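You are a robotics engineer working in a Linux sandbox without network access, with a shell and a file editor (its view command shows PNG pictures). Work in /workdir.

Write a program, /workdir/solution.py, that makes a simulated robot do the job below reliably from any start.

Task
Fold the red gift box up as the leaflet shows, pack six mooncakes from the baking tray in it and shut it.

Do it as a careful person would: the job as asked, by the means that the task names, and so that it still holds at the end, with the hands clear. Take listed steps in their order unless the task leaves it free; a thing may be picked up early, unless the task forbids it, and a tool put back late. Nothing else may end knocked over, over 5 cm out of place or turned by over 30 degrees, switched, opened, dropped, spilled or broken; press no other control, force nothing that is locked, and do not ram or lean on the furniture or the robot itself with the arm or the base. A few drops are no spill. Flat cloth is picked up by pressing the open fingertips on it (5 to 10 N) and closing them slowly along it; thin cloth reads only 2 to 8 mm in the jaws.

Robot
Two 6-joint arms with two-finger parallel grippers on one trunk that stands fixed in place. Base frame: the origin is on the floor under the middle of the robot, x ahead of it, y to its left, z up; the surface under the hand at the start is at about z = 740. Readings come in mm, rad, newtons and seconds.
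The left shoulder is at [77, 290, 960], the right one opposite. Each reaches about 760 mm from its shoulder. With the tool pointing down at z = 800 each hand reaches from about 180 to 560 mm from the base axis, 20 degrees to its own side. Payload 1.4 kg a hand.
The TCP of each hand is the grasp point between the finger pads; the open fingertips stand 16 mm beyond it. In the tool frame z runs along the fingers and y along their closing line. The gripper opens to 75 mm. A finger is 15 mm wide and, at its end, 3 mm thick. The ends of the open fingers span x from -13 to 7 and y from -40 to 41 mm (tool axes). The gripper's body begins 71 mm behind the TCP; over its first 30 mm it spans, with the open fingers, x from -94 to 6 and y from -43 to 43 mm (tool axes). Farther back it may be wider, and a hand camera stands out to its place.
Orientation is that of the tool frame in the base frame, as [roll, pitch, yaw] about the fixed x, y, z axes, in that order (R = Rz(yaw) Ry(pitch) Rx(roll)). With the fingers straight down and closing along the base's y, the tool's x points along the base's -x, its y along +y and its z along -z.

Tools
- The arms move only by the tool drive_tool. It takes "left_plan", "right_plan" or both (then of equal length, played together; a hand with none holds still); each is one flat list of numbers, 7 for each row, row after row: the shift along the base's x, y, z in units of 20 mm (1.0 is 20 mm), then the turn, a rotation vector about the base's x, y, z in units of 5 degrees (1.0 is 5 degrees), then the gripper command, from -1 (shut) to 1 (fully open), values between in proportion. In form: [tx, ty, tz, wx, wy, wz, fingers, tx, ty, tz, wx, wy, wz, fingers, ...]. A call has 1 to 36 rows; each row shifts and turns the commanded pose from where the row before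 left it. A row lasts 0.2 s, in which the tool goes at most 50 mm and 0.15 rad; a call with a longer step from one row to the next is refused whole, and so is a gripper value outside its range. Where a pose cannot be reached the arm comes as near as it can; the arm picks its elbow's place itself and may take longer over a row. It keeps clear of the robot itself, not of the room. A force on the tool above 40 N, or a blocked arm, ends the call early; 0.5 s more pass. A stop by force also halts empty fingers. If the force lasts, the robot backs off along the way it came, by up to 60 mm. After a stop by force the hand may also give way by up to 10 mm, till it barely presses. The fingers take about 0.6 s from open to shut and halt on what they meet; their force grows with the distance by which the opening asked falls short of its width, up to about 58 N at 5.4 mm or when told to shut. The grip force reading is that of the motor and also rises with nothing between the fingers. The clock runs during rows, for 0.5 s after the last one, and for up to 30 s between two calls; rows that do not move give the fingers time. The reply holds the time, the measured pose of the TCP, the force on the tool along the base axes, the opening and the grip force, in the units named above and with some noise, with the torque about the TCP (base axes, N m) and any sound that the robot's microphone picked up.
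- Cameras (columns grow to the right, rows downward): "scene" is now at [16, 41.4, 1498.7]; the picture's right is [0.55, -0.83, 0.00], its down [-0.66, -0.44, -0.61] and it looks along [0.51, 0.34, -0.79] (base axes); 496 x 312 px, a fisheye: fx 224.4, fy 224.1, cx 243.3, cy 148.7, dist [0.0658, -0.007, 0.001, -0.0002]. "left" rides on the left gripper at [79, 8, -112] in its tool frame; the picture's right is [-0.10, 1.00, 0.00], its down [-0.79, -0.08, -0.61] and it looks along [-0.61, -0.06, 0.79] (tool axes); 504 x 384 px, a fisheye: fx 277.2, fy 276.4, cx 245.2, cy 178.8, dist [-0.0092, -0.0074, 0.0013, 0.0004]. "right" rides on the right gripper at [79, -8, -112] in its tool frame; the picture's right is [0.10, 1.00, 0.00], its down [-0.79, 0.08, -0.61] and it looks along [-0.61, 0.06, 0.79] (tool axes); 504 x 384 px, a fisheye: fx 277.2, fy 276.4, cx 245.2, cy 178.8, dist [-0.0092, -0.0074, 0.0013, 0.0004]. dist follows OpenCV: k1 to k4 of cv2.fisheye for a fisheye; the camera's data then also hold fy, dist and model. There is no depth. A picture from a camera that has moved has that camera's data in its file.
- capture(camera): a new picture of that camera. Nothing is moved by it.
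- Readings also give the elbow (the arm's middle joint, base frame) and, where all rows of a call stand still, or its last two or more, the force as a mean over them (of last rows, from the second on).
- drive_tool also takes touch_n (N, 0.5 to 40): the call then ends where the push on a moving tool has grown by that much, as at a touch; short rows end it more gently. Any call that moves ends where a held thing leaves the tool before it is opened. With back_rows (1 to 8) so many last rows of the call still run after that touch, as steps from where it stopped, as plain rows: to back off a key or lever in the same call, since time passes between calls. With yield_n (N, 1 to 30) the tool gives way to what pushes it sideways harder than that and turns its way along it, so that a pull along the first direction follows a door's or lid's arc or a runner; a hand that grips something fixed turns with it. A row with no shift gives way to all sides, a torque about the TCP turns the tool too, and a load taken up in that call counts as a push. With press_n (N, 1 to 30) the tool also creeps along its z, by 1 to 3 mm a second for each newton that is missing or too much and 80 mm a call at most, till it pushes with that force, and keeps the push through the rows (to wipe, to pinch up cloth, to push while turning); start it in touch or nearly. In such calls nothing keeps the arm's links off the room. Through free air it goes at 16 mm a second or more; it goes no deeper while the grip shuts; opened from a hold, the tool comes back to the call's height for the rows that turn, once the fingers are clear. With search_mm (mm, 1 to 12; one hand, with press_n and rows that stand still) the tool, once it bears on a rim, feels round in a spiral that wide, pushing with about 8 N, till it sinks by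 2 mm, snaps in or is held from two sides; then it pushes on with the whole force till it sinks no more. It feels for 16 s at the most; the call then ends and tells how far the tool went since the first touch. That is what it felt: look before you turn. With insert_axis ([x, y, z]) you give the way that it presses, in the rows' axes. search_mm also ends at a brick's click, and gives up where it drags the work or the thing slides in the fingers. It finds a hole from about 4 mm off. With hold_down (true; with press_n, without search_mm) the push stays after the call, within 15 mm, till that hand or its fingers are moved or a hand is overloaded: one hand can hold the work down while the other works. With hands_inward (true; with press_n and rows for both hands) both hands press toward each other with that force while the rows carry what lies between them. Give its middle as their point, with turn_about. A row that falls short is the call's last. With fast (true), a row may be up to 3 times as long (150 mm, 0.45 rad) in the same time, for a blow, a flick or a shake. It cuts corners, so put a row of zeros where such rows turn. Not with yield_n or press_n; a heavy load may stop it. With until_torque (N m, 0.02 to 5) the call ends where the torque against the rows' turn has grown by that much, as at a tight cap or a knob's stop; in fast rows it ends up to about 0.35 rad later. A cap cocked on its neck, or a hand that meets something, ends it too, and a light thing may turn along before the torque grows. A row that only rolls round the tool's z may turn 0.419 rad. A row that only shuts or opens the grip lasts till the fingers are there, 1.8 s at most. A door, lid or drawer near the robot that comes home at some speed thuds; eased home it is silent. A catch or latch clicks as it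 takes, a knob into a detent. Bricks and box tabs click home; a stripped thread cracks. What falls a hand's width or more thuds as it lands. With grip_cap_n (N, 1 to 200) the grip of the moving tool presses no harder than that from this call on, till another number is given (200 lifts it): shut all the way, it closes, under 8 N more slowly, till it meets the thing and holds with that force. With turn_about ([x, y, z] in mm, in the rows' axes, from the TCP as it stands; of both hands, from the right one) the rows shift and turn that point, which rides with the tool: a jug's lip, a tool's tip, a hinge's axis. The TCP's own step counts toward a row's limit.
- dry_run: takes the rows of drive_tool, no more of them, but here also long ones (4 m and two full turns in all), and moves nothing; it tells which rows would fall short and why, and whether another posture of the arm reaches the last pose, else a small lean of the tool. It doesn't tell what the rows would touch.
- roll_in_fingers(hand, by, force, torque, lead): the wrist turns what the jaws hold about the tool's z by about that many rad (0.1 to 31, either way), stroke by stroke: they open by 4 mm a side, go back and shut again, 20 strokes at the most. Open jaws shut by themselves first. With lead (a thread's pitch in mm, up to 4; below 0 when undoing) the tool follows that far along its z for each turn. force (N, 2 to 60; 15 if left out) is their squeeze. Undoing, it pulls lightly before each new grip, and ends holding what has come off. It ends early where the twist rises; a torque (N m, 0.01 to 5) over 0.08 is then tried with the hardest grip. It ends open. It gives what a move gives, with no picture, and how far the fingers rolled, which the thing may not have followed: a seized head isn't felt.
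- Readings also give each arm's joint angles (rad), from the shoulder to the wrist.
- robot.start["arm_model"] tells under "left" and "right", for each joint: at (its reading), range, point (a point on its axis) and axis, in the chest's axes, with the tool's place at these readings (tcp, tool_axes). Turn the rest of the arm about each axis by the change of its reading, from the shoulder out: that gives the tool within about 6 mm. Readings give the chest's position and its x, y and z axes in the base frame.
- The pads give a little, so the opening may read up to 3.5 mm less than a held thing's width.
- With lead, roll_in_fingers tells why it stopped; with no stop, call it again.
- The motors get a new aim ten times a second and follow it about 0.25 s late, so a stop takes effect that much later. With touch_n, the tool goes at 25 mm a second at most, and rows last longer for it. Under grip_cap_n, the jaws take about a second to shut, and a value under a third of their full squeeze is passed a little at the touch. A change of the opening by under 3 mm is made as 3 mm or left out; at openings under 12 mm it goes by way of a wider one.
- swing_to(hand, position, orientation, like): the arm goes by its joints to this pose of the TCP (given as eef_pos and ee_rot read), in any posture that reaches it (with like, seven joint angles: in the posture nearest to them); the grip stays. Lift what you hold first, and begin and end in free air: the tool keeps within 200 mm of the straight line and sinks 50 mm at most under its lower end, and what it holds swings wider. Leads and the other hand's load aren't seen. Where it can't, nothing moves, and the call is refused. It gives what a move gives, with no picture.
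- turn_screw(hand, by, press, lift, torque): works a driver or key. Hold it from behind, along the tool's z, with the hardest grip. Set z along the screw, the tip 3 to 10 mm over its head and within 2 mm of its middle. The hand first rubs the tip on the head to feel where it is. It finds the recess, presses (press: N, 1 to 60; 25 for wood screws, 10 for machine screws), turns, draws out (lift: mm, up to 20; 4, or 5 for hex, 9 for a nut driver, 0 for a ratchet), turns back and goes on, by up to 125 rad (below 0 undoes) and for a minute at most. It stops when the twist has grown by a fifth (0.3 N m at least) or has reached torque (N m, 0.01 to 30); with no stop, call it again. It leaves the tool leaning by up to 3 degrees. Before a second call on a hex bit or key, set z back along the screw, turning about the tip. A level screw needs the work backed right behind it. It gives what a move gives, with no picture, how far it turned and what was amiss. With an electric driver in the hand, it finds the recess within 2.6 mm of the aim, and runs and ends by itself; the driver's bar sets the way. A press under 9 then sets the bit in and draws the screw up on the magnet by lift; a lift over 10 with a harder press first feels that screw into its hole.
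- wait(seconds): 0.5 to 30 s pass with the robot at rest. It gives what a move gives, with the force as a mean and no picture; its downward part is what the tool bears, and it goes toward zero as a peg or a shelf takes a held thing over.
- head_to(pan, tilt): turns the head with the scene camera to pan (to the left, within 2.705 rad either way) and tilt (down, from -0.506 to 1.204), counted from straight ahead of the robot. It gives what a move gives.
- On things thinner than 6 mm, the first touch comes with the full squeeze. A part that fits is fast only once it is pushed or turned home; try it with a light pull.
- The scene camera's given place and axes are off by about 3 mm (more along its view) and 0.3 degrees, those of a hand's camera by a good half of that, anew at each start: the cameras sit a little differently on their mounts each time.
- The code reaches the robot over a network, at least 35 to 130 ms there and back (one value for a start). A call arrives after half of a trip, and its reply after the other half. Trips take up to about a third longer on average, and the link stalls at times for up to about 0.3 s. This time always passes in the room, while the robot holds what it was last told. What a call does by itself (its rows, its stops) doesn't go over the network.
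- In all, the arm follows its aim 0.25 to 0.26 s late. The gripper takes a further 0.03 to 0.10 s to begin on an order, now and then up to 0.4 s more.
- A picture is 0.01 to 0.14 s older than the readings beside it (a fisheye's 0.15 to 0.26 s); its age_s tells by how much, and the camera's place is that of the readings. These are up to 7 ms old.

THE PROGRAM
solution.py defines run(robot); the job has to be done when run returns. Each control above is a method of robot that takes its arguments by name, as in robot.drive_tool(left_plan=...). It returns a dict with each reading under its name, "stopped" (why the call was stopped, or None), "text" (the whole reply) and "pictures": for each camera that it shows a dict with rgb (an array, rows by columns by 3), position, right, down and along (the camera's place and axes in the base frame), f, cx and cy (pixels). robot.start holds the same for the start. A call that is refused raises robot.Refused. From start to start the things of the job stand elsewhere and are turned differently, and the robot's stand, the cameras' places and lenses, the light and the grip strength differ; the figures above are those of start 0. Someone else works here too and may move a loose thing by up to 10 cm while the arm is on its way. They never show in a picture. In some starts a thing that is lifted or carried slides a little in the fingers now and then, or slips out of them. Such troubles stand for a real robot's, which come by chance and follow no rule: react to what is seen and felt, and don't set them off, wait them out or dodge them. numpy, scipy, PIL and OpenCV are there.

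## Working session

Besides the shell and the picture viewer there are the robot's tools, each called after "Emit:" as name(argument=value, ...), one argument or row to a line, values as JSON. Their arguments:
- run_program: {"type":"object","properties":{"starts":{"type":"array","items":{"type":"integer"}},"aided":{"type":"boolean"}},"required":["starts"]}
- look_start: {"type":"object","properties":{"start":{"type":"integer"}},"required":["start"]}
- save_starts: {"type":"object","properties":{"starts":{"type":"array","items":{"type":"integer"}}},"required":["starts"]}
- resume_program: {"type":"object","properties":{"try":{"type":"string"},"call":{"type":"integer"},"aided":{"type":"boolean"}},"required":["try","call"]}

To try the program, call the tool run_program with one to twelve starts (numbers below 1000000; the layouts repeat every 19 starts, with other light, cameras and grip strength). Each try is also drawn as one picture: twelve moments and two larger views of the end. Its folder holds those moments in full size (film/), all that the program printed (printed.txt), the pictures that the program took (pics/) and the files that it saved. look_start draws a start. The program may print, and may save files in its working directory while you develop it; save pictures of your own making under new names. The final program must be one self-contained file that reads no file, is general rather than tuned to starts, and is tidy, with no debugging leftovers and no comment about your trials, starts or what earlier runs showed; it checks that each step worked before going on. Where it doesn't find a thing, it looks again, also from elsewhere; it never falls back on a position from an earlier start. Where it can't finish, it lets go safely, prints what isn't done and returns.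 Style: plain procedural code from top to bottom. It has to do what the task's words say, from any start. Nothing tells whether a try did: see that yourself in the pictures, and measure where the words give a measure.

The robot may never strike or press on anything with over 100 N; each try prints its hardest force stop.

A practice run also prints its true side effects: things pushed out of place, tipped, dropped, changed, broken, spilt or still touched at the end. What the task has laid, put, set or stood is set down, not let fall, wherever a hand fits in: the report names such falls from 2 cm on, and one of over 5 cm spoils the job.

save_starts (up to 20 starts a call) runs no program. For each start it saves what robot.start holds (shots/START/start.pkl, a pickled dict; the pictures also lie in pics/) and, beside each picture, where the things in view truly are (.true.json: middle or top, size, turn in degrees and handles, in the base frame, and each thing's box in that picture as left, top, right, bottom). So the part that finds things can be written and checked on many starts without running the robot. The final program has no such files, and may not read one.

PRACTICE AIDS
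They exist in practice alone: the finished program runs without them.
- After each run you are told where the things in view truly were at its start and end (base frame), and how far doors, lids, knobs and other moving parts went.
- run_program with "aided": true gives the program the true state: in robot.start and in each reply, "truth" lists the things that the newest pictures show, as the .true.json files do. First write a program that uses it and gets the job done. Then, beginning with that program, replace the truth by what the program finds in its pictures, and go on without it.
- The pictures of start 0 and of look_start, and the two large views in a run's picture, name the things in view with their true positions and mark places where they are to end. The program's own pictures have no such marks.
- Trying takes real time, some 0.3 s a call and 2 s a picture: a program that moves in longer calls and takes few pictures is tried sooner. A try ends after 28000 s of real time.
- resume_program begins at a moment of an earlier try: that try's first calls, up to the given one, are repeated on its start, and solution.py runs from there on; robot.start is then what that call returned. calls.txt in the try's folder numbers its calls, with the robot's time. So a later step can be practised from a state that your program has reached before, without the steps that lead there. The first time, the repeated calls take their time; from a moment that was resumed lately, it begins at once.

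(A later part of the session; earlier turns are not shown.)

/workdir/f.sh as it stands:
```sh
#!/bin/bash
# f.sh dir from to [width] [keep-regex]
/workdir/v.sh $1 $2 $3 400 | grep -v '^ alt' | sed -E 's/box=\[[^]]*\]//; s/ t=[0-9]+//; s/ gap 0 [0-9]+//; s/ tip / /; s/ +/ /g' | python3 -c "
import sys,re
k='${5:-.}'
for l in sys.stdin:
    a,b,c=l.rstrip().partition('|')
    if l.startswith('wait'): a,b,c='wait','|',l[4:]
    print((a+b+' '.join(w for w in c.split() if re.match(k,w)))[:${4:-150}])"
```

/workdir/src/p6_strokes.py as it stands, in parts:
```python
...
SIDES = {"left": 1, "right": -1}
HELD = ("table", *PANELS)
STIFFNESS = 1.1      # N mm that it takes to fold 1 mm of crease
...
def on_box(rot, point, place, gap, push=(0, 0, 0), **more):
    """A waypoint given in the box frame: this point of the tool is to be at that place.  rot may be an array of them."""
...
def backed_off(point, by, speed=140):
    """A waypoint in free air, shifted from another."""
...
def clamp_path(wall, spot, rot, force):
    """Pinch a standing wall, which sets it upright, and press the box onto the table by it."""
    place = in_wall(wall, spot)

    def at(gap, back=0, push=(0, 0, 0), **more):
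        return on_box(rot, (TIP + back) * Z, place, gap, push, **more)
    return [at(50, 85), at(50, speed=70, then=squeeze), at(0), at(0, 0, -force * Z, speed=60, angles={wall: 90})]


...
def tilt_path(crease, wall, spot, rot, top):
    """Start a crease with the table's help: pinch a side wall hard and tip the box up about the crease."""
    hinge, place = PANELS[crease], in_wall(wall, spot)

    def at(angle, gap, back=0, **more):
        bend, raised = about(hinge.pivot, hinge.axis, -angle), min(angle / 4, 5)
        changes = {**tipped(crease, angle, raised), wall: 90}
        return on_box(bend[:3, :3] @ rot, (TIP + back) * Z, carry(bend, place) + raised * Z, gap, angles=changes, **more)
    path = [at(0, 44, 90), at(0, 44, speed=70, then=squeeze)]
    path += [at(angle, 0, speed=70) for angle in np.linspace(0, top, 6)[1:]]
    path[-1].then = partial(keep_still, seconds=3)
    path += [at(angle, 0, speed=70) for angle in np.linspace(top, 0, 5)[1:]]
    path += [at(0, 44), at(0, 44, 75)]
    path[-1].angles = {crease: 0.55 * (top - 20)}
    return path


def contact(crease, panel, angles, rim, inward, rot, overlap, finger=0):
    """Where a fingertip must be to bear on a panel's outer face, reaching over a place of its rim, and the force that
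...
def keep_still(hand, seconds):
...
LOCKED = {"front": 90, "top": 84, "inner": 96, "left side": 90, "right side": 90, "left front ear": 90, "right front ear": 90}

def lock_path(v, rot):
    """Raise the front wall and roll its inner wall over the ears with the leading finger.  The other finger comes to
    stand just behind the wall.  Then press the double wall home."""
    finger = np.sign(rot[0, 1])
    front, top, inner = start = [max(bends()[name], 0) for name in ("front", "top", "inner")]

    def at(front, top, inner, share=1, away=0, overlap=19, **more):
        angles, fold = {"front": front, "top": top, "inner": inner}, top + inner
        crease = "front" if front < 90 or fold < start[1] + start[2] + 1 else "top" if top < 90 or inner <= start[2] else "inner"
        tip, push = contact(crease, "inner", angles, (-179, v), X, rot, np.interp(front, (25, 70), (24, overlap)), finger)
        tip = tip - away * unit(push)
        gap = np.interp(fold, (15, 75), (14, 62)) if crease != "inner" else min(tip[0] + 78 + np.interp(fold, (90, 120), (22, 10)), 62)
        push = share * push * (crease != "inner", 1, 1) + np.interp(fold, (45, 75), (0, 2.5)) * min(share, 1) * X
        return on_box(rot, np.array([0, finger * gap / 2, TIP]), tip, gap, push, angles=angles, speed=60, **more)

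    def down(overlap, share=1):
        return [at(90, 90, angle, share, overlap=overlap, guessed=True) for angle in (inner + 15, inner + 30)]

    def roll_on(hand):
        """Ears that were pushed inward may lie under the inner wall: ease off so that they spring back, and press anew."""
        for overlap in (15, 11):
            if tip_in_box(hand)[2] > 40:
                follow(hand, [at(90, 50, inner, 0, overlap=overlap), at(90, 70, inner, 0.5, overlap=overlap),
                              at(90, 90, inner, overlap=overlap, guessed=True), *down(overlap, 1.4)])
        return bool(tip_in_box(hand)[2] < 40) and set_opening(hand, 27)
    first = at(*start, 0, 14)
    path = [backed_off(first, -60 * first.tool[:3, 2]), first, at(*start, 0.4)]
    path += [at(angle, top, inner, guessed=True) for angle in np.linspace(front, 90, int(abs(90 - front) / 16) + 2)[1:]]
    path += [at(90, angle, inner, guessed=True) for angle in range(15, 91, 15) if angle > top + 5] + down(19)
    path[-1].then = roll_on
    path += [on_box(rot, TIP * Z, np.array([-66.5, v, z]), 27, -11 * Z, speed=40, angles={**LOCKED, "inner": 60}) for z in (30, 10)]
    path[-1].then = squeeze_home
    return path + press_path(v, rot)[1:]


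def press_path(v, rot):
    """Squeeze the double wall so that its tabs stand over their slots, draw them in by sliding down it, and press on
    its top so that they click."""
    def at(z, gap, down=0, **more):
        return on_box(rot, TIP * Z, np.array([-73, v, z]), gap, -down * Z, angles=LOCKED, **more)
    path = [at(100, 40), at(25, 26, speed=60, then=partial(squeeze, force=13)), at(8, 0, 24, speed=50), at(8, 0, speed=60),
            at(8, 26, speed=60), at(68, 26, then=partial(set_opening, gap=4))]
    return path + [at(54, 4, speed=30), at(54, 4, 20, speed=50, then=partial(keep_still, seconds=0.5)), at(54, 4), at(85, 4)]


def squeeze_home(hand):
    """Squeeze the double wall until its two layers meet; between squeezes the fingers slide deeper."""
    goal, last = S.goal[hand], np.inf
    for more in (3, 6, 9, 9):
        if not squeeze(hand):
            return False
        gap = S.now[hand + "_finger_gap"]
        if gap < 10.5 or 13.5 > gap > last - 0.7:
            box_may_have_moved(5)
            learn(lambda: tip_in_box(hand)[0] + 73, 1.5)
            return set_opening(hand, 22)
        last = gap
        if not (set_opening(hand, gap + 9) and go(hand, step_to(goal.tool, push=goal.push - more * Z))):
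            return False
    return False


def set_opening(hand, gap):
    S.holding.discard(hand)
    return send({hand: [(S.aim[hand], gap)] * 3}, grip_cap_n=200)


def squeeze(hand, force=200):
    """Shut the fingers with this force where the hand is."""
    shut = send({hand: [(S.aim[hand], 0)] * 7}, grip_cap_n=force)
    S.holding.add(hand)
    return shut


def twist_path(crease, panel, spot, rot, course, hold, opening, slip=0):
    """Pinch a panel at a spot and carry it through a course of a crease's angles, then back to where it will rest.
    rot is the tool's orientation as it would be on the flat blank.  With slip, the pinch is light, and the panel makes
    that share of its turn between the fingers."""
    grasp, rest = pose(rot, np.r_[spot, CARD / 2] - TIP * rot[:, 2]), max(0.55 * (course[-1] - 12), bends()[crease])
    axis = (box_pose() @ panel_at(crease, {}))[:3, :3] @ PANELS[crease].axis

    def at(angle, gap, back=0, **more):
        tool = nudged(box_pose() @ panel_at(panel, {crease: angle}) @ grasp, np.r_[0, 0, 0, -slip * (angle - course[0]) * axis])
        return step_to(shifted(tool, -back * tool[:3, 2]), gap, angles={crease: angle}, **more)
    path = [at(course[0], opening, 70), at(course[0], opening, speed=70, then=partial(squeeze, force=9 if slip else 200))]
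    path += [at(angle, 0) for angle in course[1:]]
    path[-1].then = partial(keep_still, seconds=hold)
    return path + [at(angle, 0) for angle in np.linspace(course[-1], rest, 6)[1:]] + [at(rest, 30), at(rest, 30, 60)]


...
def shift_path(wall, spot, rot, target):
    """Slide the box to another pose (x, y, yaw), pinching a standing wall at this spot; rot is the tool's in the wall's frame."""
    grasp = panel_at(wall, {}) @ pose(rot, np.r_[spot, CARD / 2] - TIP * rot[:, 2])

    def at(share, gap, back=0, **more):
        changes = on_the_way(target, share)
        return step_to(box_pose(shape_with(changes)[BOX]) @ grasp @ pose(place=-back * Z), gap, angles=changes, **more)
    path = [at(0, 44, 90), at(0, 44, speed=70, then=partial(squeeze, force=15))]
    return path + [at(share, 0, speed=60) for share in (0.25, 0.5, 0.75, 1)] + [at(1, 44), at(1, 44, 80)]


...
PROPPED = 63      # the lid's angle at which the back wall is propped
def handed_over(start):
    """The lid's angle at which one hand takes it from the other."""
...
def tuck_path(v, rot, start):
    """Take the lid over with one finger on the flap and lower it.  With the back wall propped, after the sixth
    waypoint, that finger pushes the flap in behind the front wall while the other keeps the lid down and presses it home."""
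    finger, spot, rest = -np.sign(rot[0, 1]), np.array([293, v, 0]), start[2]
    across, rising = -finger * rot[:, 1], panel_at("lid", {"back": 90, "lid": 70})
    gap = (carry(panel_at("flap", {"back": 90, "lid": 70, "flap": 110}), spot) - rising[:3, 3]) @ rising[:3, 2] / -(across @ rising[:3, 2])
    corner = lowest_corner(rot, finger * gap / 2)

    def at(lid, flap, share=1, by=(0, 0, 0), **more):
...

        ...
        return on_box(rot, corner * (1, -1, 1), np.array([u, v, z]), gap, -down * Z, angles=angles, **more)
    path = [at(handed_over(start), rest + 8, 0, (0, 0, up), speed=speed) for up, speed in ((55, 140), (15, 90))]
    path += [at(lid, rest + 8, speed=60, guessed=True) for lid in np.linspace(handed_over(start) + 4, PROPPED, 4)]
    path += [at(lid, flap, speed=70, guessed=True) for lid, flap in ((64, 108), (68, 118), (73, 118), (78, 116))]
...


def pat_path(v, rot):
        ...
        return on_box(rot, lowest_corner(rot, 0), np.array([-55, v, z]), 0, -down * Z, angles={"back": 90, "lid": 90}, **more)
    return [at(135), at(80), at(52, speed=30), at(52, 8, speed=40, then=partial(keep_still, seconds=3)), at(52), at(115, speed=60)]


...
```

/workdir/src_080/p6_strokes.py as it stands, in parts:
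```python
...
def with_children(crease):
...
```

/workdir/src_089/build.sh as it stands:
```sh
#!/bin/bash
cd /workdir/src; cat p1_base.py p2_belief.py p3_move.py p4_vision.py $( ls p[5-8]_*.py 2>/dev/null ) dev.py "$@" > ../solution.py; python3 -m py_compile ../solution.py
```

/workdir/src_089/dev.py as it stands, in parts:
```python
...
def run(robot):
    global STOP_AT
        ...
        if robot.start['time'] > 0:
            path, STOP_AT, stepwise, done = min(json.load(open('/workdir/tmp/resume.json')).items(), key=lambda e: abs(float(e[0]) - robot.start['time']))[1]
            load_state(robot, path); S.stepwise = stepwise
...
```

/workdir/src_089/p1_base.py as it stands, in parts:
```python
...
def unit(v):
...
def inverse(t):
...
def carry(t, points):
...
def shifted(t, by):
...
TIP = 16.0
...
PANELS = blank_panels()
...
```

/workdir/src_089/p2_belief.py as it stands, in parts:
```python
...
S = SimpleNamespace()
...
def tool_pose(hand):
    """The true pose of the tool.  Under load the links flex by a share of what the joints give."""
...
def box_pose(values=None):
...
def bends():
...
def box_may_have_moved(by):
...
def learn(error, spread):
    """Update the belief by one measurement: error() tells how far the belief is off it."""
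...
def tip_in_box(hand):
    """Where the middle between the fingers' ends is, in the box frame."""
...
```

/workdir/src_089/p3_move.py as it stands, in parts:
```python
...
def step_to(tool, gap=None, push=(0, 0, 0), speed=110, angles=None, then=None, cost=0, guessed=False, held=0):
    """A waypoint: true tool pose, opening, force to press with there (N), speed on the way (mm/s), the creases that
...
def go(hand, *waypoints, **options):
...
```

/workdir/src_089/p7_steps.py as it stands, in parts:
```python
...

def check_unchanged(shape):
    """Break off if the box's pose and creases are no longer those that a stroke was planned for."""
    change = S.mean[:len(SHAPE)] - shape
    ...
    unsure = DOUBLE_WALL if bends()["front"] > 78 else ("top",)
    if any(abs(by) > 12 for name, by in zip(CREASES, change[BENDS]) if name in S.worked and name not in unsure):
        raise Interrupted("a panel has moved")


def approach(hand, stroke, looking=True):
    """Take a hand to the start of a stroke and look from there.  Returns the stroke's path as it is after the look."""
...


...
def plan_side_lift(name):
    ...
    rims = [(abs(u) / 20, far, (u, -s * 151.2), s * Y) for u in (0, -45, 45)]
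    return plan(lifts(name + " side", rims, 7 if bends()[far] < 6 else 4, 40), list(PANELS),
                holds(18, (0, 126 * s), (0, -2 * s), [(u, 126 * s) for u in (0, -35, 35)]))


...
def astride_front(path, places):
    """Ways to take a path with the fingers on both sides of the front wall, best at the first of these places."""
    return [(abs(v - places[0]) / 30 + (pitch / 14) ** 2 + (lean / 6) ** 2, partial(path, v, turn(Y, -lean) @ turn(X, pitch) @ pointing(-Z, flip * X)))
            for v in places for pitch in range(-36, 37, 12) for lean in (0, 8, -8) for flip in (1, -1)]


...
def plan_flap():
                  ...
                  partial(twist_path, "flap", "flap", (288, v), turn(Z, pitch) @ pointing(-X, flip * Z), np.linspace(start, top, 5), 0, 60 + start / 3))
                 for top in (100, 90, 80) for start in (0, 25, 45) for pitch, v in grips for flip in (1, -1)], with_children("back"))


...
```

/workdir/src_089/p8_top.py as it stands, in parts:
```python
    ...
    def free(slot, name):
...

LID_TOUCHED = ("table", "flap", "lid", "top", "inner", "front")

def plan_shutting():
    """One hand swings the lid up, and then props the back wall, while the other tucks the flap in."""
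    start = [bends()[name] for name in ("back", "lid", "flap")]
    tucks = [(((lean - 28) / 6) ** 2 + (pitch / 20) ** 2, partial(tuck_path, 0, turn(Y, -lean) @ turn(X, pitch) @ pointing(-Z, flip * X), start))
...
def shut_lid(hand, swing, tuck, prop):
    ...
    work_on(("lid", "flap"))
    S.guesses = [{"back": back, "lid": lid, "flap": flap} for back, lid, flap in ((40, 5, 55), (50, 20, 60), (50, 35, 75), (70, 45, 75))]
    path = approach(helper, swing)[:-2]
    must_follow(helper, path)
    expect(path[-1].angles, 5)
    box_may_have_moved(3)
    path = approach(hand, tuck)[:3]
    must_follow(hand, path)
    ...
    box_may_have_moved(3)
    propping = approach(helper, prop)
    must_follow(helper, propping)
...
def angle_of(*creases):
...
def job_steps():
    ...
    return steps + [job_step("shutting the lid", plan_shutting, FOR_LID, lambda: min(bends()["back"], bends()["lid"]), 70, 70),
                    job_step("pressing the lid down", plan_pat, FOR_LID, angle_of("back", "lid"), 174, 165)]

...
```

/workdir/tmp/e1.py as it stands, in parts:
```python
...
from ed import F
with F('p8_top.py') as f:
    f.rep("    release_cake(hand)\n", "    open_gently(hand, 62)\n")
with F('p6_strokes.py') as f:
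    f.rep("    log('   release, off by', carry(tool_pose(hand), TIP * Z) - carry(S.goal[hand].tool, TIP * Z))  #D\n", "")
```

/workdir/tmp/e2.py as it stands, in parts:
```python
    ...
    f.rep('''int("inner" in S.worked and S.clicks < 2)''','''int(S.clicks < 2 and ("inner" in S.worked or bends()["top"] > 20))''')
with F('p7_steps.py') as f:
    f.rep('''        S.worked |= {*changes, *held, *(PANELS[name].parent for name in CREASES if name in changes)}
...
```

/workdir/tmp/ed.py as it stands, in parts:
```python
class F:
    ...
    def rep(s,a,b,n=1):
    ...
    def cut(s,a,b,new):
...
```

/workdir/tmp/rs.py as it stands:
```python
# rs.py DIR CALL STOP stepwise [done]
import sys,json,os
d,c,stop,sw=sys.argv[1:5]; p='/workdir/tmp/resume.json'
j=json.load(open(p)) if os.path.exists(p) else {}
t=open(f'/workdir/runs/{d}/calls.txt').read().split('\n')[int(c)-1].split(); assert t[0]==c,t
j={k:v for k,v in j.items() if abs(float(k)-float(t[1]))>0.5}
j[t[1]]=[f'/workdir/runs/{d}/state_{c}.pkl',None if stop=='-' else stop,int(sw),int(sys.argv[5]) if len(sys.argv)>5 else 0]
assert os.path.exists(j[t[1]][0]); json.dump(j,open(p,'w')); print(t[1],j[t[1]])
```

```bash
cd /workdir/src; cat > /workdir/tmp/e90.py <<'EOF'
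import sys; sys.path.insert(0,'/workdir/tmp')
from ed import F
with F('p6_strokes.py') as f:
    f.rep('HELD = ("table", *PANELS)','HELD = ("table", *[name for name in PANELS if "ear" not in name])')
    f.cut('def lock_path(v, rot):','def press_path(v, rot):','''def lock_path(v, rot):
    """Raise the front wall and fold its top over with the leading finger, while the other comes to stand behind the
    wall.  Then roll the inner wall down over the ears and press the double wall home."""
    finger = np.sign(rot[0, 1])
    front, top, inner = start = [max(bends()[name], 0) for name in ("front", "top", "inner")]

    def at(front, top, inner, share=1, away=0, **more):
        angles, fold = {"front": front, "top": top, "inner": inner}, top + inner
        crease = "front" if front < 90 or top <= start[1] else "top"
        tip, push = contact(crease, "inner", angles, (-179, v), X, rot, np.interp(front, (25, 70), (24, 19)), finger)
        gap, upright = np.interp(fold, (15, 75), (14, 62)), np.interp(fold, (45, 75), (0, 2.5)) * X
        return on_box(rot, np.array([0, finger * gap / 2, TIP]), tip - away * unit(push), gap, share * (push + upright), angles=angles, speed=60, **more)
    first = at(*start, 0, 14)
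    path = [backed_off(first, -60 * first.tool[:3, 2]), first, at(*start, 0.4)]
    path += [at(angle, top, inner, guessed=True) for angle in np.linspace(front, 90, int(abs(90 - front) / 16) + 2)[1:]]
    path += [at(90, angle, inner, guessed=True) for angle in range(15, 76, 15) if angle > top + 5]
    path[-1].then = partial(roll_down, rot=rot)
    return path + slide_path(v, rot) + press_path(v, rot)[1:]


def roll_down(hand, rot):
    """Press the inner wall down with the leading finger, from wherever that bears on it, harder and harder.  The other
    finger closes in to keep the wall upright.  If the inner wall lies on the ears, ease off so that it comes free."""
    def leading(gap):
        return np.array([0, np.sign(rot[0, 1]) * gap / 2, TIP])

    def press(z, gap, down):
        return go(hand, on_box(rot, leading(gap), np.array([u + 2, v, z]), gap, (2.5, 0, -down), speed=50))

    def height():
        return tip_in_box(hand)[2]
    u, v, _ = carry(inverse(box_pose()) @ tool_pose(hand), leading(S.now[hand + "_finger_gap"]))
    for most in (13, 15, 17):
        if not any(press(45, 62, down) and height() < 49 for down in (6.5, 9, 11.5)):
            return False
        if press(44, 38, 7) and any(press(36, 38, down) and height() < 34 for down in (most - 4, most - 2, most)):
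            return set_opening(hand, 27)
        if not (press(45, 62, 4) and press(62, 62, 2)):
            return False
    return False


def slide_path(v, rot):
    """Slide down astride the rolled wall, and squeeze it."""
    path = [on_box(rot, TIP * Z, np.array([-66.5, v, z]), 27, -11 * Z, speed=40, angles={**LOCKED, "inner": 60}) for z in (30, 12)]
    path[-1].then = squeeze_home
    return path


''')
    f.cut('def squeeze_home(hand):','def set_opening(','''def squeeze_home(hand):
    """Squeeze the double wall, off the floor, until its two layers meet; between squeezes the fingers slide deeper."""
    goal, last = S.goal[hand], np.inf
    for more in (3, 6, 9, 9):
        if tip_in_box(hand)[2] < 12 and not go(hand, step_to(shifted(goal.tool, 3 * Z), speed=60)):
            return False
        squeeze(hand)
        gap = S.now[hand + "_finger_gap"]
        if gap < 10.5 or 13.5 > gap > last - 0.7:
            box_may_have_moved(5)
            learn(lambda: tip_in_box(hand)[0] + 73, 1.5)
            return set_opening(hand, 22)
        last = gap
        if not (set_opening(hand, gap + 9) and go(hand, step_to(goal.tool, push=goal.push - more * Z))):
            return False
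    return False


''')
    f.rep('''    S.holding.add(hand)
    return shut

''','''    S.holding.add(hand)
    return shut


def pinch(hand, force=200):
    """Shut the fingers on a panel, and tell whether nothing thicker is between them."""
    return squeeze(hand, force) and S.now[hand + "_finger_gap"] < 16

''')
    f.rep('at(50, speed=70, then=squeeze)','at(50, speed=70, then=pinch)')
    f.rep('at(0, 44, speed=70, then=squeeze)','at(0, 44, speed=70, then=pinch)')
    f.rep('then=partial(squeeze, force=9 if slip else 200)','then=partial(pinch, force=9 if slip else 200)')
    f.rep('then=partial(squeeze, force=15)','then=partial(pinch, force=15)')
    f.rep('''    path = [at(handed_over(start), rest + 8, 0, (0, 0, up), speed=speed) for up, speed in ((55, 140), (15, 90))]
    path += [at(lid, rest + 8, speed=60, guessed=True) for lid in np.linspace(handed_over(start) + 4, PROPPED, 4)]''',
'''    first = np.clip(bends()["lid"], handed_over(start), PROPPED - 4)
    path = [at(first, rest + 8, 0, (0, 0, up), speed=speed) for up, speed in ((55, 140), (15, 90))]
    path += [at(lid, rest + 8, speed=60, guessed=True) for lid in np.linspace(first + 4, PROPPED, 4)]''')
    f.rep('''    return [at(135), at(80), at(52, speed=30), at(52, 8, speed=40, then=partial(keep_still, seconds=3)), at(52), at(115, speed=60)]
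''','''
    def lid_is_down(hand):
        keep_still(hand, 3)
        return bool(tip_in_box(hand)[2] < 60)
    return [at(135), at(80), at(52, speed=30), at(52, 8, speed=40, then=lid_is_down), at(52), at(115, speed=60)]
''')
with F('p7_steps.py') as f:
    f.rep('def check_unchanged(shape):','def check_unchanged(shape, leeway=12):')
    f.rep('if any(abs(by) > 12 for name','if any(abs(by) > leeway for name')
    f.rep('def approach(hand, stroke, looking=True):','def approach(hand, stroke, looking=True, leeway=12):')
    f.rep('''    check_unchanged(shape)
    if not allowed''','''    check_unchanged(shape, leeway)
    if not allowed''')
    f.rep('7 if bends()[far] < 6 else 4, 40)','7 if bends()[far] < 6 else min(4 + 1.5 * S.setbacks, 7), 40)')
    f.rep('for lean in (0, 8, -8) for flip','for lean in (4, 0, -4) for flip')
    f.rep('(pitch / 14) ** 2 + (lean / 6) ** 2, partial(path, v,','(pitch / 14) ** 2 + ((lean - 2) / 3) ** 2, partial(path, v,')
    f.rep('''for pitch, v in grips for flip in (1, -1)], with_children("back"))''','''for pitch, v in grips for flip in (1, -1)], ["back", "lid", "flap"])''')
with F('p8_top.py') as f:
    f.rep('''    S.guesses = [{"back": back, "lid": lid, "flap": flap} for back, lid, flap in ((40, 5, 55), (50, 20, 60), (50, 35, 75), (70, 45, 75))]
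    path = approach(helper, swing)[:-2]
''','''    path = approach(helper, swing)[:-2]
    states = [[bends()[name] for name in LID], (50, 20, 60), (50, 35, 75), (70, 45, 75)]
    S.guesses = [dict(zip(LID, state)) for state in states]
''')
    f.rep('path = approach(hand, tuck)[:3]','path = approach(hand, tuck, leeway=25)[:3]')
    f.rep('propping = approach(helper, prop)','propping = approach(helper, prop, leeway=25)')
    f.rep('LID_TOUCHED = (','LID = ("back", "lid", "flap")\nLID_TOUCHED = (')
    f.rep('start = [bends()[name] for name in ("back", "lid", "flap")]','start = [bends()[name] for name in LID]')
    f.rep('angle_of("back", "lid"), 174, 165)]','angle_of("back", "lid"), np.inf, 168, 1)]')
EOF
python3 /workdir/tmp/e90.py && ./build.sh; cd /workdir; for s in 19 20 23 24 25 27 29 30 31 32; do echo -n "$s: "; grep -E '^DONE starting the front wall' runs/089_start$s/log.txt | cut -d' ' -f6-9 | tr '\n' ' '; done; cat tmp/resume.json | cut -c1-300
```

```text
19: call 287 t 689 20: call 311 t 728 23: call 256 t 589 24: call 265 t 611 25: call 266 t 654 27: 29: call 260 t 606 30: call 308 t 706 31: call 256 t 625 32: call 281 t 668 {"1226.8": ["/workdir/runs/082_start7/state_572.pkl", "starting the back wall", 1, 0], "995.3": ["/workdir/runs/082_start7/state_456.pkl", "starting the back wall", 1, 0], "1342.9": ["/workdir/runs/082_start9/state_575.pkl", null, 0, 0]}
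```

```bash
cd /workdir; for p in 23:256 30:308 31:256 19:287; do python3 tmp/rs.py 089_start${p%:*} ${p#*:} 'starting the back wall' 0; done; python3 tmp/rs.py 089_start27 32 'folding the left side up' 1
```

```text
589.4 ['/workdir/runs/089_start23/state_256.pkl', 'starting the back wall', 0, 0]
706.6 ['/workdir/runs/089_start30/state_308.pkl', 'starting the back wall', 0, 0]
624.9 ['/workdir/runs/089_start31/state_256.pkl', 'starting the back wall', 0, 0]
688.7 ['/workdir/runs/089_start19/state_287.pkl', 'starting the back wall', 0, 0]
92.5 ['/workdir/runs/089_start27/state_32.pkl', 'folding the left side up', 1, 0]
```

Emit:
resume_program(
  try="089_start23",
  call=256,
  aided=true,
)

```text
start 23: the program ran to its end; ended at 720 s after 65 calls; force stops 0; side effects: none; picture: runs/090_start23/film.png
truly, at the start (base frame, mm): red gift box middle [414.0, 167.0, 741.0], turned -107.0 degrees; mooncake middle [509.0, -165.0, 756.0], turned 176.0 degrees; red gift box inside top [416.0, 166.0, 743.0], turned -107.0 degrees; mooncake middle [508.0, -85.0, 756.0], turned 159.0 degrees; mooncake middle [429.0, -166.0, 756.0], turned 142.0 degrees; mooncake middle [428.0, -86.0, 756.0], turned 125.0 degrees; mooncake middle [349.0, -167.0, 756.0], turned 108.0 degrees; mooncake middle [348.0, -87.0, 756.0], turned 91.0 degrees; red gift box right front ear middle [279.0, 77.0, 741.0], turned to -0.0 degrees (shut 90.0, open 0.0); red gift box front wall middle [317.0, 197.0, 741.0], turned to -0.0 degrees (shut 90.0, open 0.0); red gift box wall top middle [291.0, 205.0, 741.0], turned to -0.0 degrees (shut 90.0, open 0.0); red gift box inner wall middle [264.0, 213.0, 741.0], turned to -0.0 degrees (shut 90.0, open 0.0); red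 gift box right side middle [377.0, 46.0, 741.0], turned to 0.0 degrees (shut 90.0, open 0.0); baking tray middle [429.0, -126.0, 746.0], turned -89.0 degrees; red gift box left front ear middle [353.0, 317.0, 741.0], turned to -0.0 degrees (shut 90.0, open 0.0); red gift box right back ear middle [473.0, 17.0, 741.0], turned to 0.0 degrees (shut 90.0, open 0.0)
truly, at the end (base frame, mm): red gift box middle [452.0, 123.0, 742.0], turned -82.0 degrees; mooncake middle [506.0, -168.0, 756.0], turned 175.0 degrees; red gift box inside top [454.0, 123.0, 743.0], turned -82.0 degrees; mooncake middle [505.0, -88.0, 756.0], turned 158.0 degrees; mooncake middle [426.0, -169.0, 756.0], turned 141.0 degrees; mooncake middle [425.0, -89.0, 756.0], turned 124.0 degrees; mooncake middle [346.0, -169.0, 756.0], turned 107.0 degrees; mooncake middle [345.0, -89.0, 756.0], turned 90.0 degrees; red gift box left side middle [438.0, 223.0, 766.0], turned to 89.8 degrees (shut 90.0, open 0.0); baking tray middle [425.0, -129.0, 746.0], turned -90.0 degrees; red gift box wall top middle [379.0, 112.0, 791.0], turned to 82.4 degrees (shut 90.0, open 0.0); red gift box left back ear middle [517.0, 207.0, 766.0], turned to 84.1 degrees (shut 90.0, open 0.0); red gift box front wall middle [376.0, 112.0, 766.0], turned to 89.5 degrees (shut 90.0, open 0.0); red gift box inner wall middle [383.0, 113.0, 767.0], turned to 96.7 degrees (shut 90.0, open 0.0); yellow t-shirt middle [616.0, -312.0, 752.0], its own corners (two of the hem, then the upper outer ends) [[491.0, -241.0, 742.0], [504.0, -238.0, 752.0], [592.0, -322.0, 756.0], [597.0, -338.0, 745.0]], the middle of its top edge [518.0, -383.0, 749.0], 25% lying open; red gift box right side middle [466.0, 22.0, 766.0], turned to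 89.9 degrees (shut 90.0, open 0.0)
truly, parts that move: red gift box right front ear turns from 90 (shut) to 0 (open) degrees: -0 at the start, -30.6 to 139 on the way, 89.6 at the end; red gift box front wall turns from 90 (shut) to 0 (open) degrees: -0 at the start, -0 to 90.9 on the way, 89.5 at the end; red gift box wall top turns from 90 (shut) to 0 (open) degrees: -0 at the start, -0 to 98.3 on the way, 82.4 at the end; red gift box inner wall turns from 90 (shut) to 0 (open) degrees: -0 at the start, -0 to 109.8 on the way, 96.7 at the end; red gift box right side turns from 90 (shut) to 0 (open) degrees: 0 at the start, 0 to 147.3 on the way, 89.9 at the end; red gift box left front ear turns from 90 (shut) to 0 (open) degrees: -0 at the start, -62.3 to 149.7 on the way, 89.6 at the end; red gift box right back ear turns from 90 (shut) to 0 (open) degrees: 0 at the start, -14.2 to 153.8 on the way, 87.2 at the end; red gift box left side turns from 90 (shut) to 0 (open) degrees: 0 at the start, 0 to 155.8 on the way, 89.8 at the end
```

Emit:
resume_program(
  try="089_start27",
  call=32,
  aided=true,
)

```text
start 27: the program ran to its end; ended at 349 s after 186 calls; force stops 0; side effects: none; picture: runs/091_start27/film.png
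truly, at the start (base frame, mm): red gift box middle [344.0, 203.0, 741.0], turned -60.0 degrees; mooncake middle [429.0, -20.0, 756.0], turned 57.0 degrees; red gift box inside top [345.0, 204.0, 743.0], turned -60.0 degrees; mooncake middle [490.0, 32.0, 756.0], turned 40.0 degrees; mooncake middle [542.0, -29.0, 756.0], turned 74.0 degrees; mooncake middle [533.0, -142.0, 756.0], turned 125.0 degrees; mooncake middle [481.0, -81.0, 756.0], turned 91.0 degrees; mooncake middle [594.0, -90.0, 756.0], turned 108.0 degrees; red gift box right side middle [407.0, 94.0, 741.0], turned to 0.0 degrees (shut 90.0, open 0.0); red gift box front wall middle [256.0, 153.0, 741.0], turned to -0.0 degrees (shut 90.0, open 0.0); red gift box back wall middle [432.0, 254.0, 741.0], turned to -0.0 degrees (shut 90.0, open 0.0); red gift box wall top middle [232.0, 139.0, 741.0], turned to -0.0 degrees (shut 90.0, open 0.0); red gift box right front ear middle [317.0, 43.0, 741.0], turned to -0.0 degrees (shut 90.0, open 0.0); red gift box right back ear middle [494.0, 144.0, 741.0], turned to 0.0 degrees (shut 90.0, open 0.0); red gift box inner wall middle [208.0, 126.0, 741.0], turned to -0.0 degrees (shut 90.0, open 0.0); red gift box left side middle [281.0, 313.0, 741.0], turned to 0.0 degrees (shut 90.0, open 0.0)
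truly, at the end (base frame, mm): red gift box middle [343.0, 206.0, 741.0], turned -61.0 degrees; mooncake middle [429.0, -20.0, 756.0], turned 57.0 degrees; red gift box inside top [344.0, 207.0, 743.0], turned -61.0 degrees; mooncake middle [490.0, 32.0, 756.0], turned 40.0 degrees; mooncake middle [542.0, -29.0, 756.0], turned 74.0 degrees; mooncake middle [533.0, -142.0, 756.0], turned 125.0 degrees; mooncake middle [481.0, -81.0, 756.0], turned 91.0 degrees; mooncake middle [594.0, -90.0, 756.0], turned 108.0 degrees; red gift box left side middle [284.0, 313.0, 755.0], turned to 34.3 degrees (shut 90.0, open 0.0); red gift box left back ear middle [373.0, 361.0, 755.0], turned to -0.9 degrees (shut 90.0, open 0.0); red gift box left front ear middle [194.0, 264.0, 755.0], turned to -1.1 degrees (shut 90.0, open 0.0); gift box leaflet middle [225.0, 648.0, 873.0], turned -42.0 degrees; red gift box left lid wing middle [463.0, 403.0, 742.0], turned to 0.8 degrees (shut 90.0, open 0.0); red gift box back wall middle [432.0, 254.0, 741.0], turned to -0.0 degrees (shut 90.0, open 0.0); red gift box lid middle [516.0, 300.0, 741.0], turned to -0.0 degrees (shut 90.0, open 0.0); red gift box front wall middle [254.0, 157.0, 742.0], turned to 1.0 degrees (shut 90.0, open 0.0)
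truly, parts that move: red gift box right side turns from 90 (shut) to 0 (open) degrees: 0 at the start, 0 to 15.5 on the way, 1.7 at the end; red gift box front wall turns from 90 (shut) to 0 (open) degrees: -0 at the start, -0 to 3 on the way, 1 at the end; red gift box back wall turns from 90 (shut) to 0 (open) degrees: -0 at the start, -0 to 11.1 on the way, -0 at the end; red gift box wall top turns from 90 (shut) to 0 (open) degrees: -0 at the start, -1.2 to -0 on the way, -1.2 at the end; red gift box right front ear turns from 90 (shut) to 0 (open) degrees: -0 at the start, -0 to 1.3 on the way, 1.3 at the end; red gift box right back ear turns from 90 (shut) to 0 (open) degrees: 0 at the start, 0 to 1.3 on the way, 1.3 at the end; red gift box inner wall turns from 90 (shut) to 0 (open) degrees: -0 at the start, -0.7 to -0 on the way, -0.7 at the end; red gift box left side turns from 90 (shut) to 0 (open) degrees: 0 at the start, 0 to 69 on the way, 34.3 at the end
```

```bash
ls /workdir/runs | tail -3
```

```text
089_start32
090_start23
091_start27
```

```bash
cd /workdir; python3 tmp/rl.py 090_start23; ./s.sh 090_start23; ./s.sh 091_start27; ./f.sh 091_start27 33 75 150 '(rs|ls)='
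```

```text
start23: u-70(+10) z69 g50 d+3/+1 91/44/13 ; u-70(+13) z56 g62 d+3/+1 91/66/13 ; u-68(+1) z47 g62 d+3/+1 91/83/14 ; u-54(+3) z41 g38 d+3/+1 90/97/11 ; u-54(+2) z35 g38 d+3/+1 90/98/18 ; u-54(+2) z27 g38 d+3/+1 90/98/29 ; u-59(-3) z25 g26 d+3/+1 90/98/48 ; u18(+3) z16 g2 d+3/+1 90/98/48 ; u-59(-2) z25 g26 d+3/+1 90/98/48 ; u-61(+5) z8 g26 d+3/+1 90/98/58 ; u-61(+5) z10 g26 d+2/+1 90/98/59 ; u-70(-4) z10 g9 d+1/+0 90/70/110 ; u-72(-3) z11 g22 d+1/+0 90/70/108
#0 rfwoe mv | rbe=88 ls=90 rfe=90 lfe=90 top=70 inner=108 front=90 rs=90 ~top=87/70
#305 pth click, click | top=82 inner=97 
FINISHED
#0 lrs | ls=15 
#60 lrs | ls=19 
#91 lrs | ls=27 
#122 lrs |  
#153 lrs |  
#184 lrs |  
FAILED
#33 r [-0 -121 103] e [-0 -1 1] [] F [-5 -1 -0] |
#34 look right n=155 ok=0.97 chi=3 mis=182 box [336 201 29] err [-6 -1 0] |
#36 r [-4 -118 1] e [-4 1 -3] [] F [1 -1 20] |
#37 l [44 140 72] e [-0 0 -1] [] F [0 0 -0] gap 34 0 |
#38 look left n=108 ok=0.93 chi=1 mis=7085 box [337 201 29] err [-5 -1 0] |
#40 l [43 139 72] e [-1 -0 -0] [] F [-0 1 -0] gap 34 0 |
#41 l [43 140 10] e [-1 0 -1] [] F [0 -0 1] gap 34 0 |
#42 l [42 139 2] e [-2 -0 0] [] F [0 1 3] gap 34 0 |
#43 l [43 140 2] e [-1 1 -0] [] F [0 -0 6] gap 34 0 |
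#44 l [41 132 3] e [-3 -1 -0] [] F [-2 3 7] gap 34 1 |
#45 l [41 132 2] e [-3 -1 -0] [] F [-2 4 6] gap 34 1 |
#46 l [42 132 3] e [-2 -1 0] [0] F [-3 3 0] gap 34 1 |rs=0
#47 l [43 130 15] e [-1 -3 -0] [3] F [-0 2 -2] gap 34 1 |rs=2 ls=18
#48 l [43 126 39] e [-1 -5 1] [8] F [-1 2 -1] gap 34 1 |rs=6 ls=23
#49 l [43 117 70] e [-2 -6 0] [16] F [-2 3 -3] gap 34 0 |rs=13 ls=26
#50 l [48 99 101] e [3 -13 -0] [24] F [-1 1 -1] gap 34 0 |rs=0 ls=15
#51 l [50 73 126] e [5 -23 -4] [32] F [-2 2 -0] gap 34 0 |rs=0 ls=15
#52 l [51 51 150] e [6 -24 -6] [40] F [-4 3 -1] gap 34 0 |rs=0 ls=15
wait|rs=0 ls=15
#54 l [50 79 119] e [5 -21 -4] [30] F [2 -2 0] gap 34 0 |rs=0 ls=15
#55 l [48 99 85] e [3 -19 -1] [20] F [1 -0 -0] gap 34 0 |rs=0 ls=15
#56 l [46 111 48] e [1 -18 2] [10] F [-0 -0 1] gap 34 0 |rs=0 ls=15
#57 l [42 143 45] e [-2 -0 -0] [10] F [1 0 -2] gap 34 0 |rs=0 ls=15
#58 l [44 144 106] e [-0 0 0] [10] F [-0 -1 -0] gap 34 0 |rs=0 ls=15
#59 r [-2 -102 97] e [-2 -0 -5] [] F [0 0 -1] |rs=0 ls=15
#61 l [52 247 185] e [0 0 0] [] F [-0 -0 -0] gap 75 0 |
#62 r [-289 -389 297] e [-1 -0 -0] [] F [1 -1 0] gap 74 0 |ls=15
#63 look scene n=211 ok=1.00 chi=7 mis=4434 box [336 202 29] err [-6 -1 0] |ls=15
#60 look left n=152 ok=0.99 chi=3 mis=8977 box [337 202 29] err [-5 -1 0] |
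===== lifting the right side
PLAN 0 lift l (45, 151) z[0 -0 -1]x[-1 0 -0] hold ((0, -126),) z[0 0 -1]x[0 1 0]
#64 r [3 -120 103] e [3 -0 2] [] F [-5 -1 -0] |
#65 look right n=154 ok=0.96 chi=1 mis=165 box [337 202 29] err [-6 -1 0] |
#67 r [-5 -119 1] e [-5 0 -2] [] F [0 -2 19] |
#68 l [43 140 72] e [-1 0 -0] [] F [-0 1 0] gap 33 0 |
#69 look left n=111 ok=0.95 chi=0 mis=7132 box [337 201 29] err [-5 -2 0] |
#71 l [42 140 71] e [-2 0 -1] [] F [-2 1 0] gap 33 0 |
#72 l [42 138 11] e [-2 -1 -1] [] F [1 -0 0] gap 33 0 |
#73 l [42 139 3] e [-2 -0 0] [] F [0 -0 2] gap 33 0 |
#74 l [42 140 2] e [-2 0 -1] [] F [-2 0 5] gap 33 0 |ls=12
#75 l [43 132 2] e [-1 -1 -0] [] F [-0 2 5] gap 34 1 |ls=12
```

```bash
cd /workdir; for d in runs/089_start* runs/082_start*; do echo -n "${d#runs/}: "; grep -A4 '===== lifting the right' $d/log.txt | grep -m1 PLAN | cut -c1-62 | tr '\n' ' '; ./s.sh ${d#runs/} 0 100 | grep -E ' l[lr]s ' | sed -E 's/#[0-9]+ //' | tr '\n' ';' | cut -c1-70; echo; done | grep .; grep '^wait' runs/091_start27/log.txt | cut -c1-100;  ./f.sh 091_start27 107 116 150 '(rs|ls|back|rw)='
```

```text
089_start19: PLAN    0 lift l (0, 151) z[ 0.  -0.2 -1. ]x[-1.  0. -0.] hold lls | ls=12 ;lrs | ls=17 rs=12 ;
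089_start20: PLAN    0 lift l (45, 151) z[ 0.  -0.2 -1. ]x[-1.  0. -0.] hol lls | ls=7 ;lls mv mv |  ;lrs | ls=14 rs=12 ;
089_start23: PLAN    0 lift l (0, 151) z[ 0.  -0.2 -1. ]x[-1.  0. -0.] hold lls | ls=12 ;lrs | ls=17 rs=12 ;
089_start24: PLAN    0 lift l (0, 151) z[ 0.2 -0.2 -1. ]x[-1.  -0.  -0.2] h lls | ls=12 ;lrs | ls=17 rs=12 ;
089_start25: PLAN    0 lift l (0, 151) z[-0.  -0.2 -1. ]x[-1.  0. -0.] hold lls | ls=12 ;lrs | ls=17 rs=11 ;
089_start27: PLAN    0 lift l (45, 151) z[-0.  -0.2 -1. ]x[-1. -0.  0.] hol lls | ls=12 ;lrs |  ;lrs |  ;lrs |  ;lrs |  ;lrs |  ;
089_start29: PLAN    0 lift l (0, 151) z[ 0.  -0.2 -1. ]x[-1.  0.  0.] hold lls | ls=12 ;lrs | ls=17 rs=11 ;
089_start30: PLAN    0 lift l (0, 151) z[-0.  -0.2 -1. ]x[-1. -0.  0.] hold lls | ls=12 ;lrs | ls=17 rs=12 ;
089_start31: PLAN    0 lift l (45, 151) z[-0.2 -0.2 -1. ]x[-1.   0.   0.2]  lls | ls=12 ;lrs | ls=16 rs=11 ;
089_start32: PLAN    0 lift l (45, 151) z[-0.  -0.2 -1. ]x[-1. -0.  0.] hol lls | ls=12 ;lrs | ls=17 rs=12 ;
082_start1: PLAN    0 lift l (45, 151) z[ 0.2 -0.2 -1. ]x[-1.  -0.  -0.2]  lls !phm@32 un un |  ;lls | ls=12 ;lrs | ls=17 rs=12 ;
082_start13: PLAN    0 lift l (0, 151) z[-0.2 -0.2 -1. ]x[-1.   0.   0.2] h lls !phm@33 un |  ;lls !phm@42 un |  ;lls | ls=12 ;lrs | ls=17 rs=12 ;
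082_start2: lls !phm@18 un |  ;lls !phm@25 un |  ;lls !phm@32 un |  ;lls !phm@39 u
082_start3: PLAN    0 lift l (0, 151) z[ 0.  -0.2 -1. ]x[-1.  0.  0.] hold lls |  ;lls | ls=12 ;lrs | ls=17 rs=12 ;
082_start7: lls mv | ls=12 ;lrs mv mv | ls=17 rs=12 ;
082_start9: PLAN    0 lift l (0, 151) z[-0.5 -0.2 -0.9]x[-0.9  0.1  0.5] h lls un | ls=12 ;lrs | ls=17 rs=12 ;
wait box=[343 203 741  29   0] rs=0 ls=15
wait box=[343 204 741  29   0] rs=0 ls=19
wait box=[343 204 741  29   0] rs=0
wait box=[343 205 742  29   0] rs=0 ls=30
wait box=[343 205 742  29   0] rs=0 ls=33
wait box=[343 205 742  29   0] rs=0 ls=34
#107 l [42 131 2] e [-2 -1 -1] [] F [-1 6 3] gap 34 3 |ls=15
#108 l [43 130 3] e [-2 -1 -0] [0] F [-0 5 -0] gap 34 2 |rs=0 ls=16
#109 l [43 125 17] e [-1 -7 1] [3] F [-1 4 -1] gap 34 1 |rs=0 ls=33
#110 l [43 120 39] e [-1 -10 1] [8] F [-1 3 -2] gap 33 2 |rs=5 ls=37
#111 l [43 107 72] e [-1 -15 1] [16] F [-2 4 -1] gap 33 1 |rs=11 ls=46 back=3
#112 l [45 91 98] e [0 -19 -2] [24] F [-4 5 -2] gap 33 2 |rs=16 ls=59 back=4
#113 l [56 56 125] e [11 -38 -5] [32] F [-1 0 0] gap 33 0 |rs=0 ls=27
#114 l [54 35 145] e [9 -40 -11] [40] F [-4 3 -0] gap 33 0 |rs=0
wait|rs=0
#116 l [53 62 118] e [8 -37 -5] [30] F [2 -1 0] gap 33 0 |rs=0 ls=27
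```

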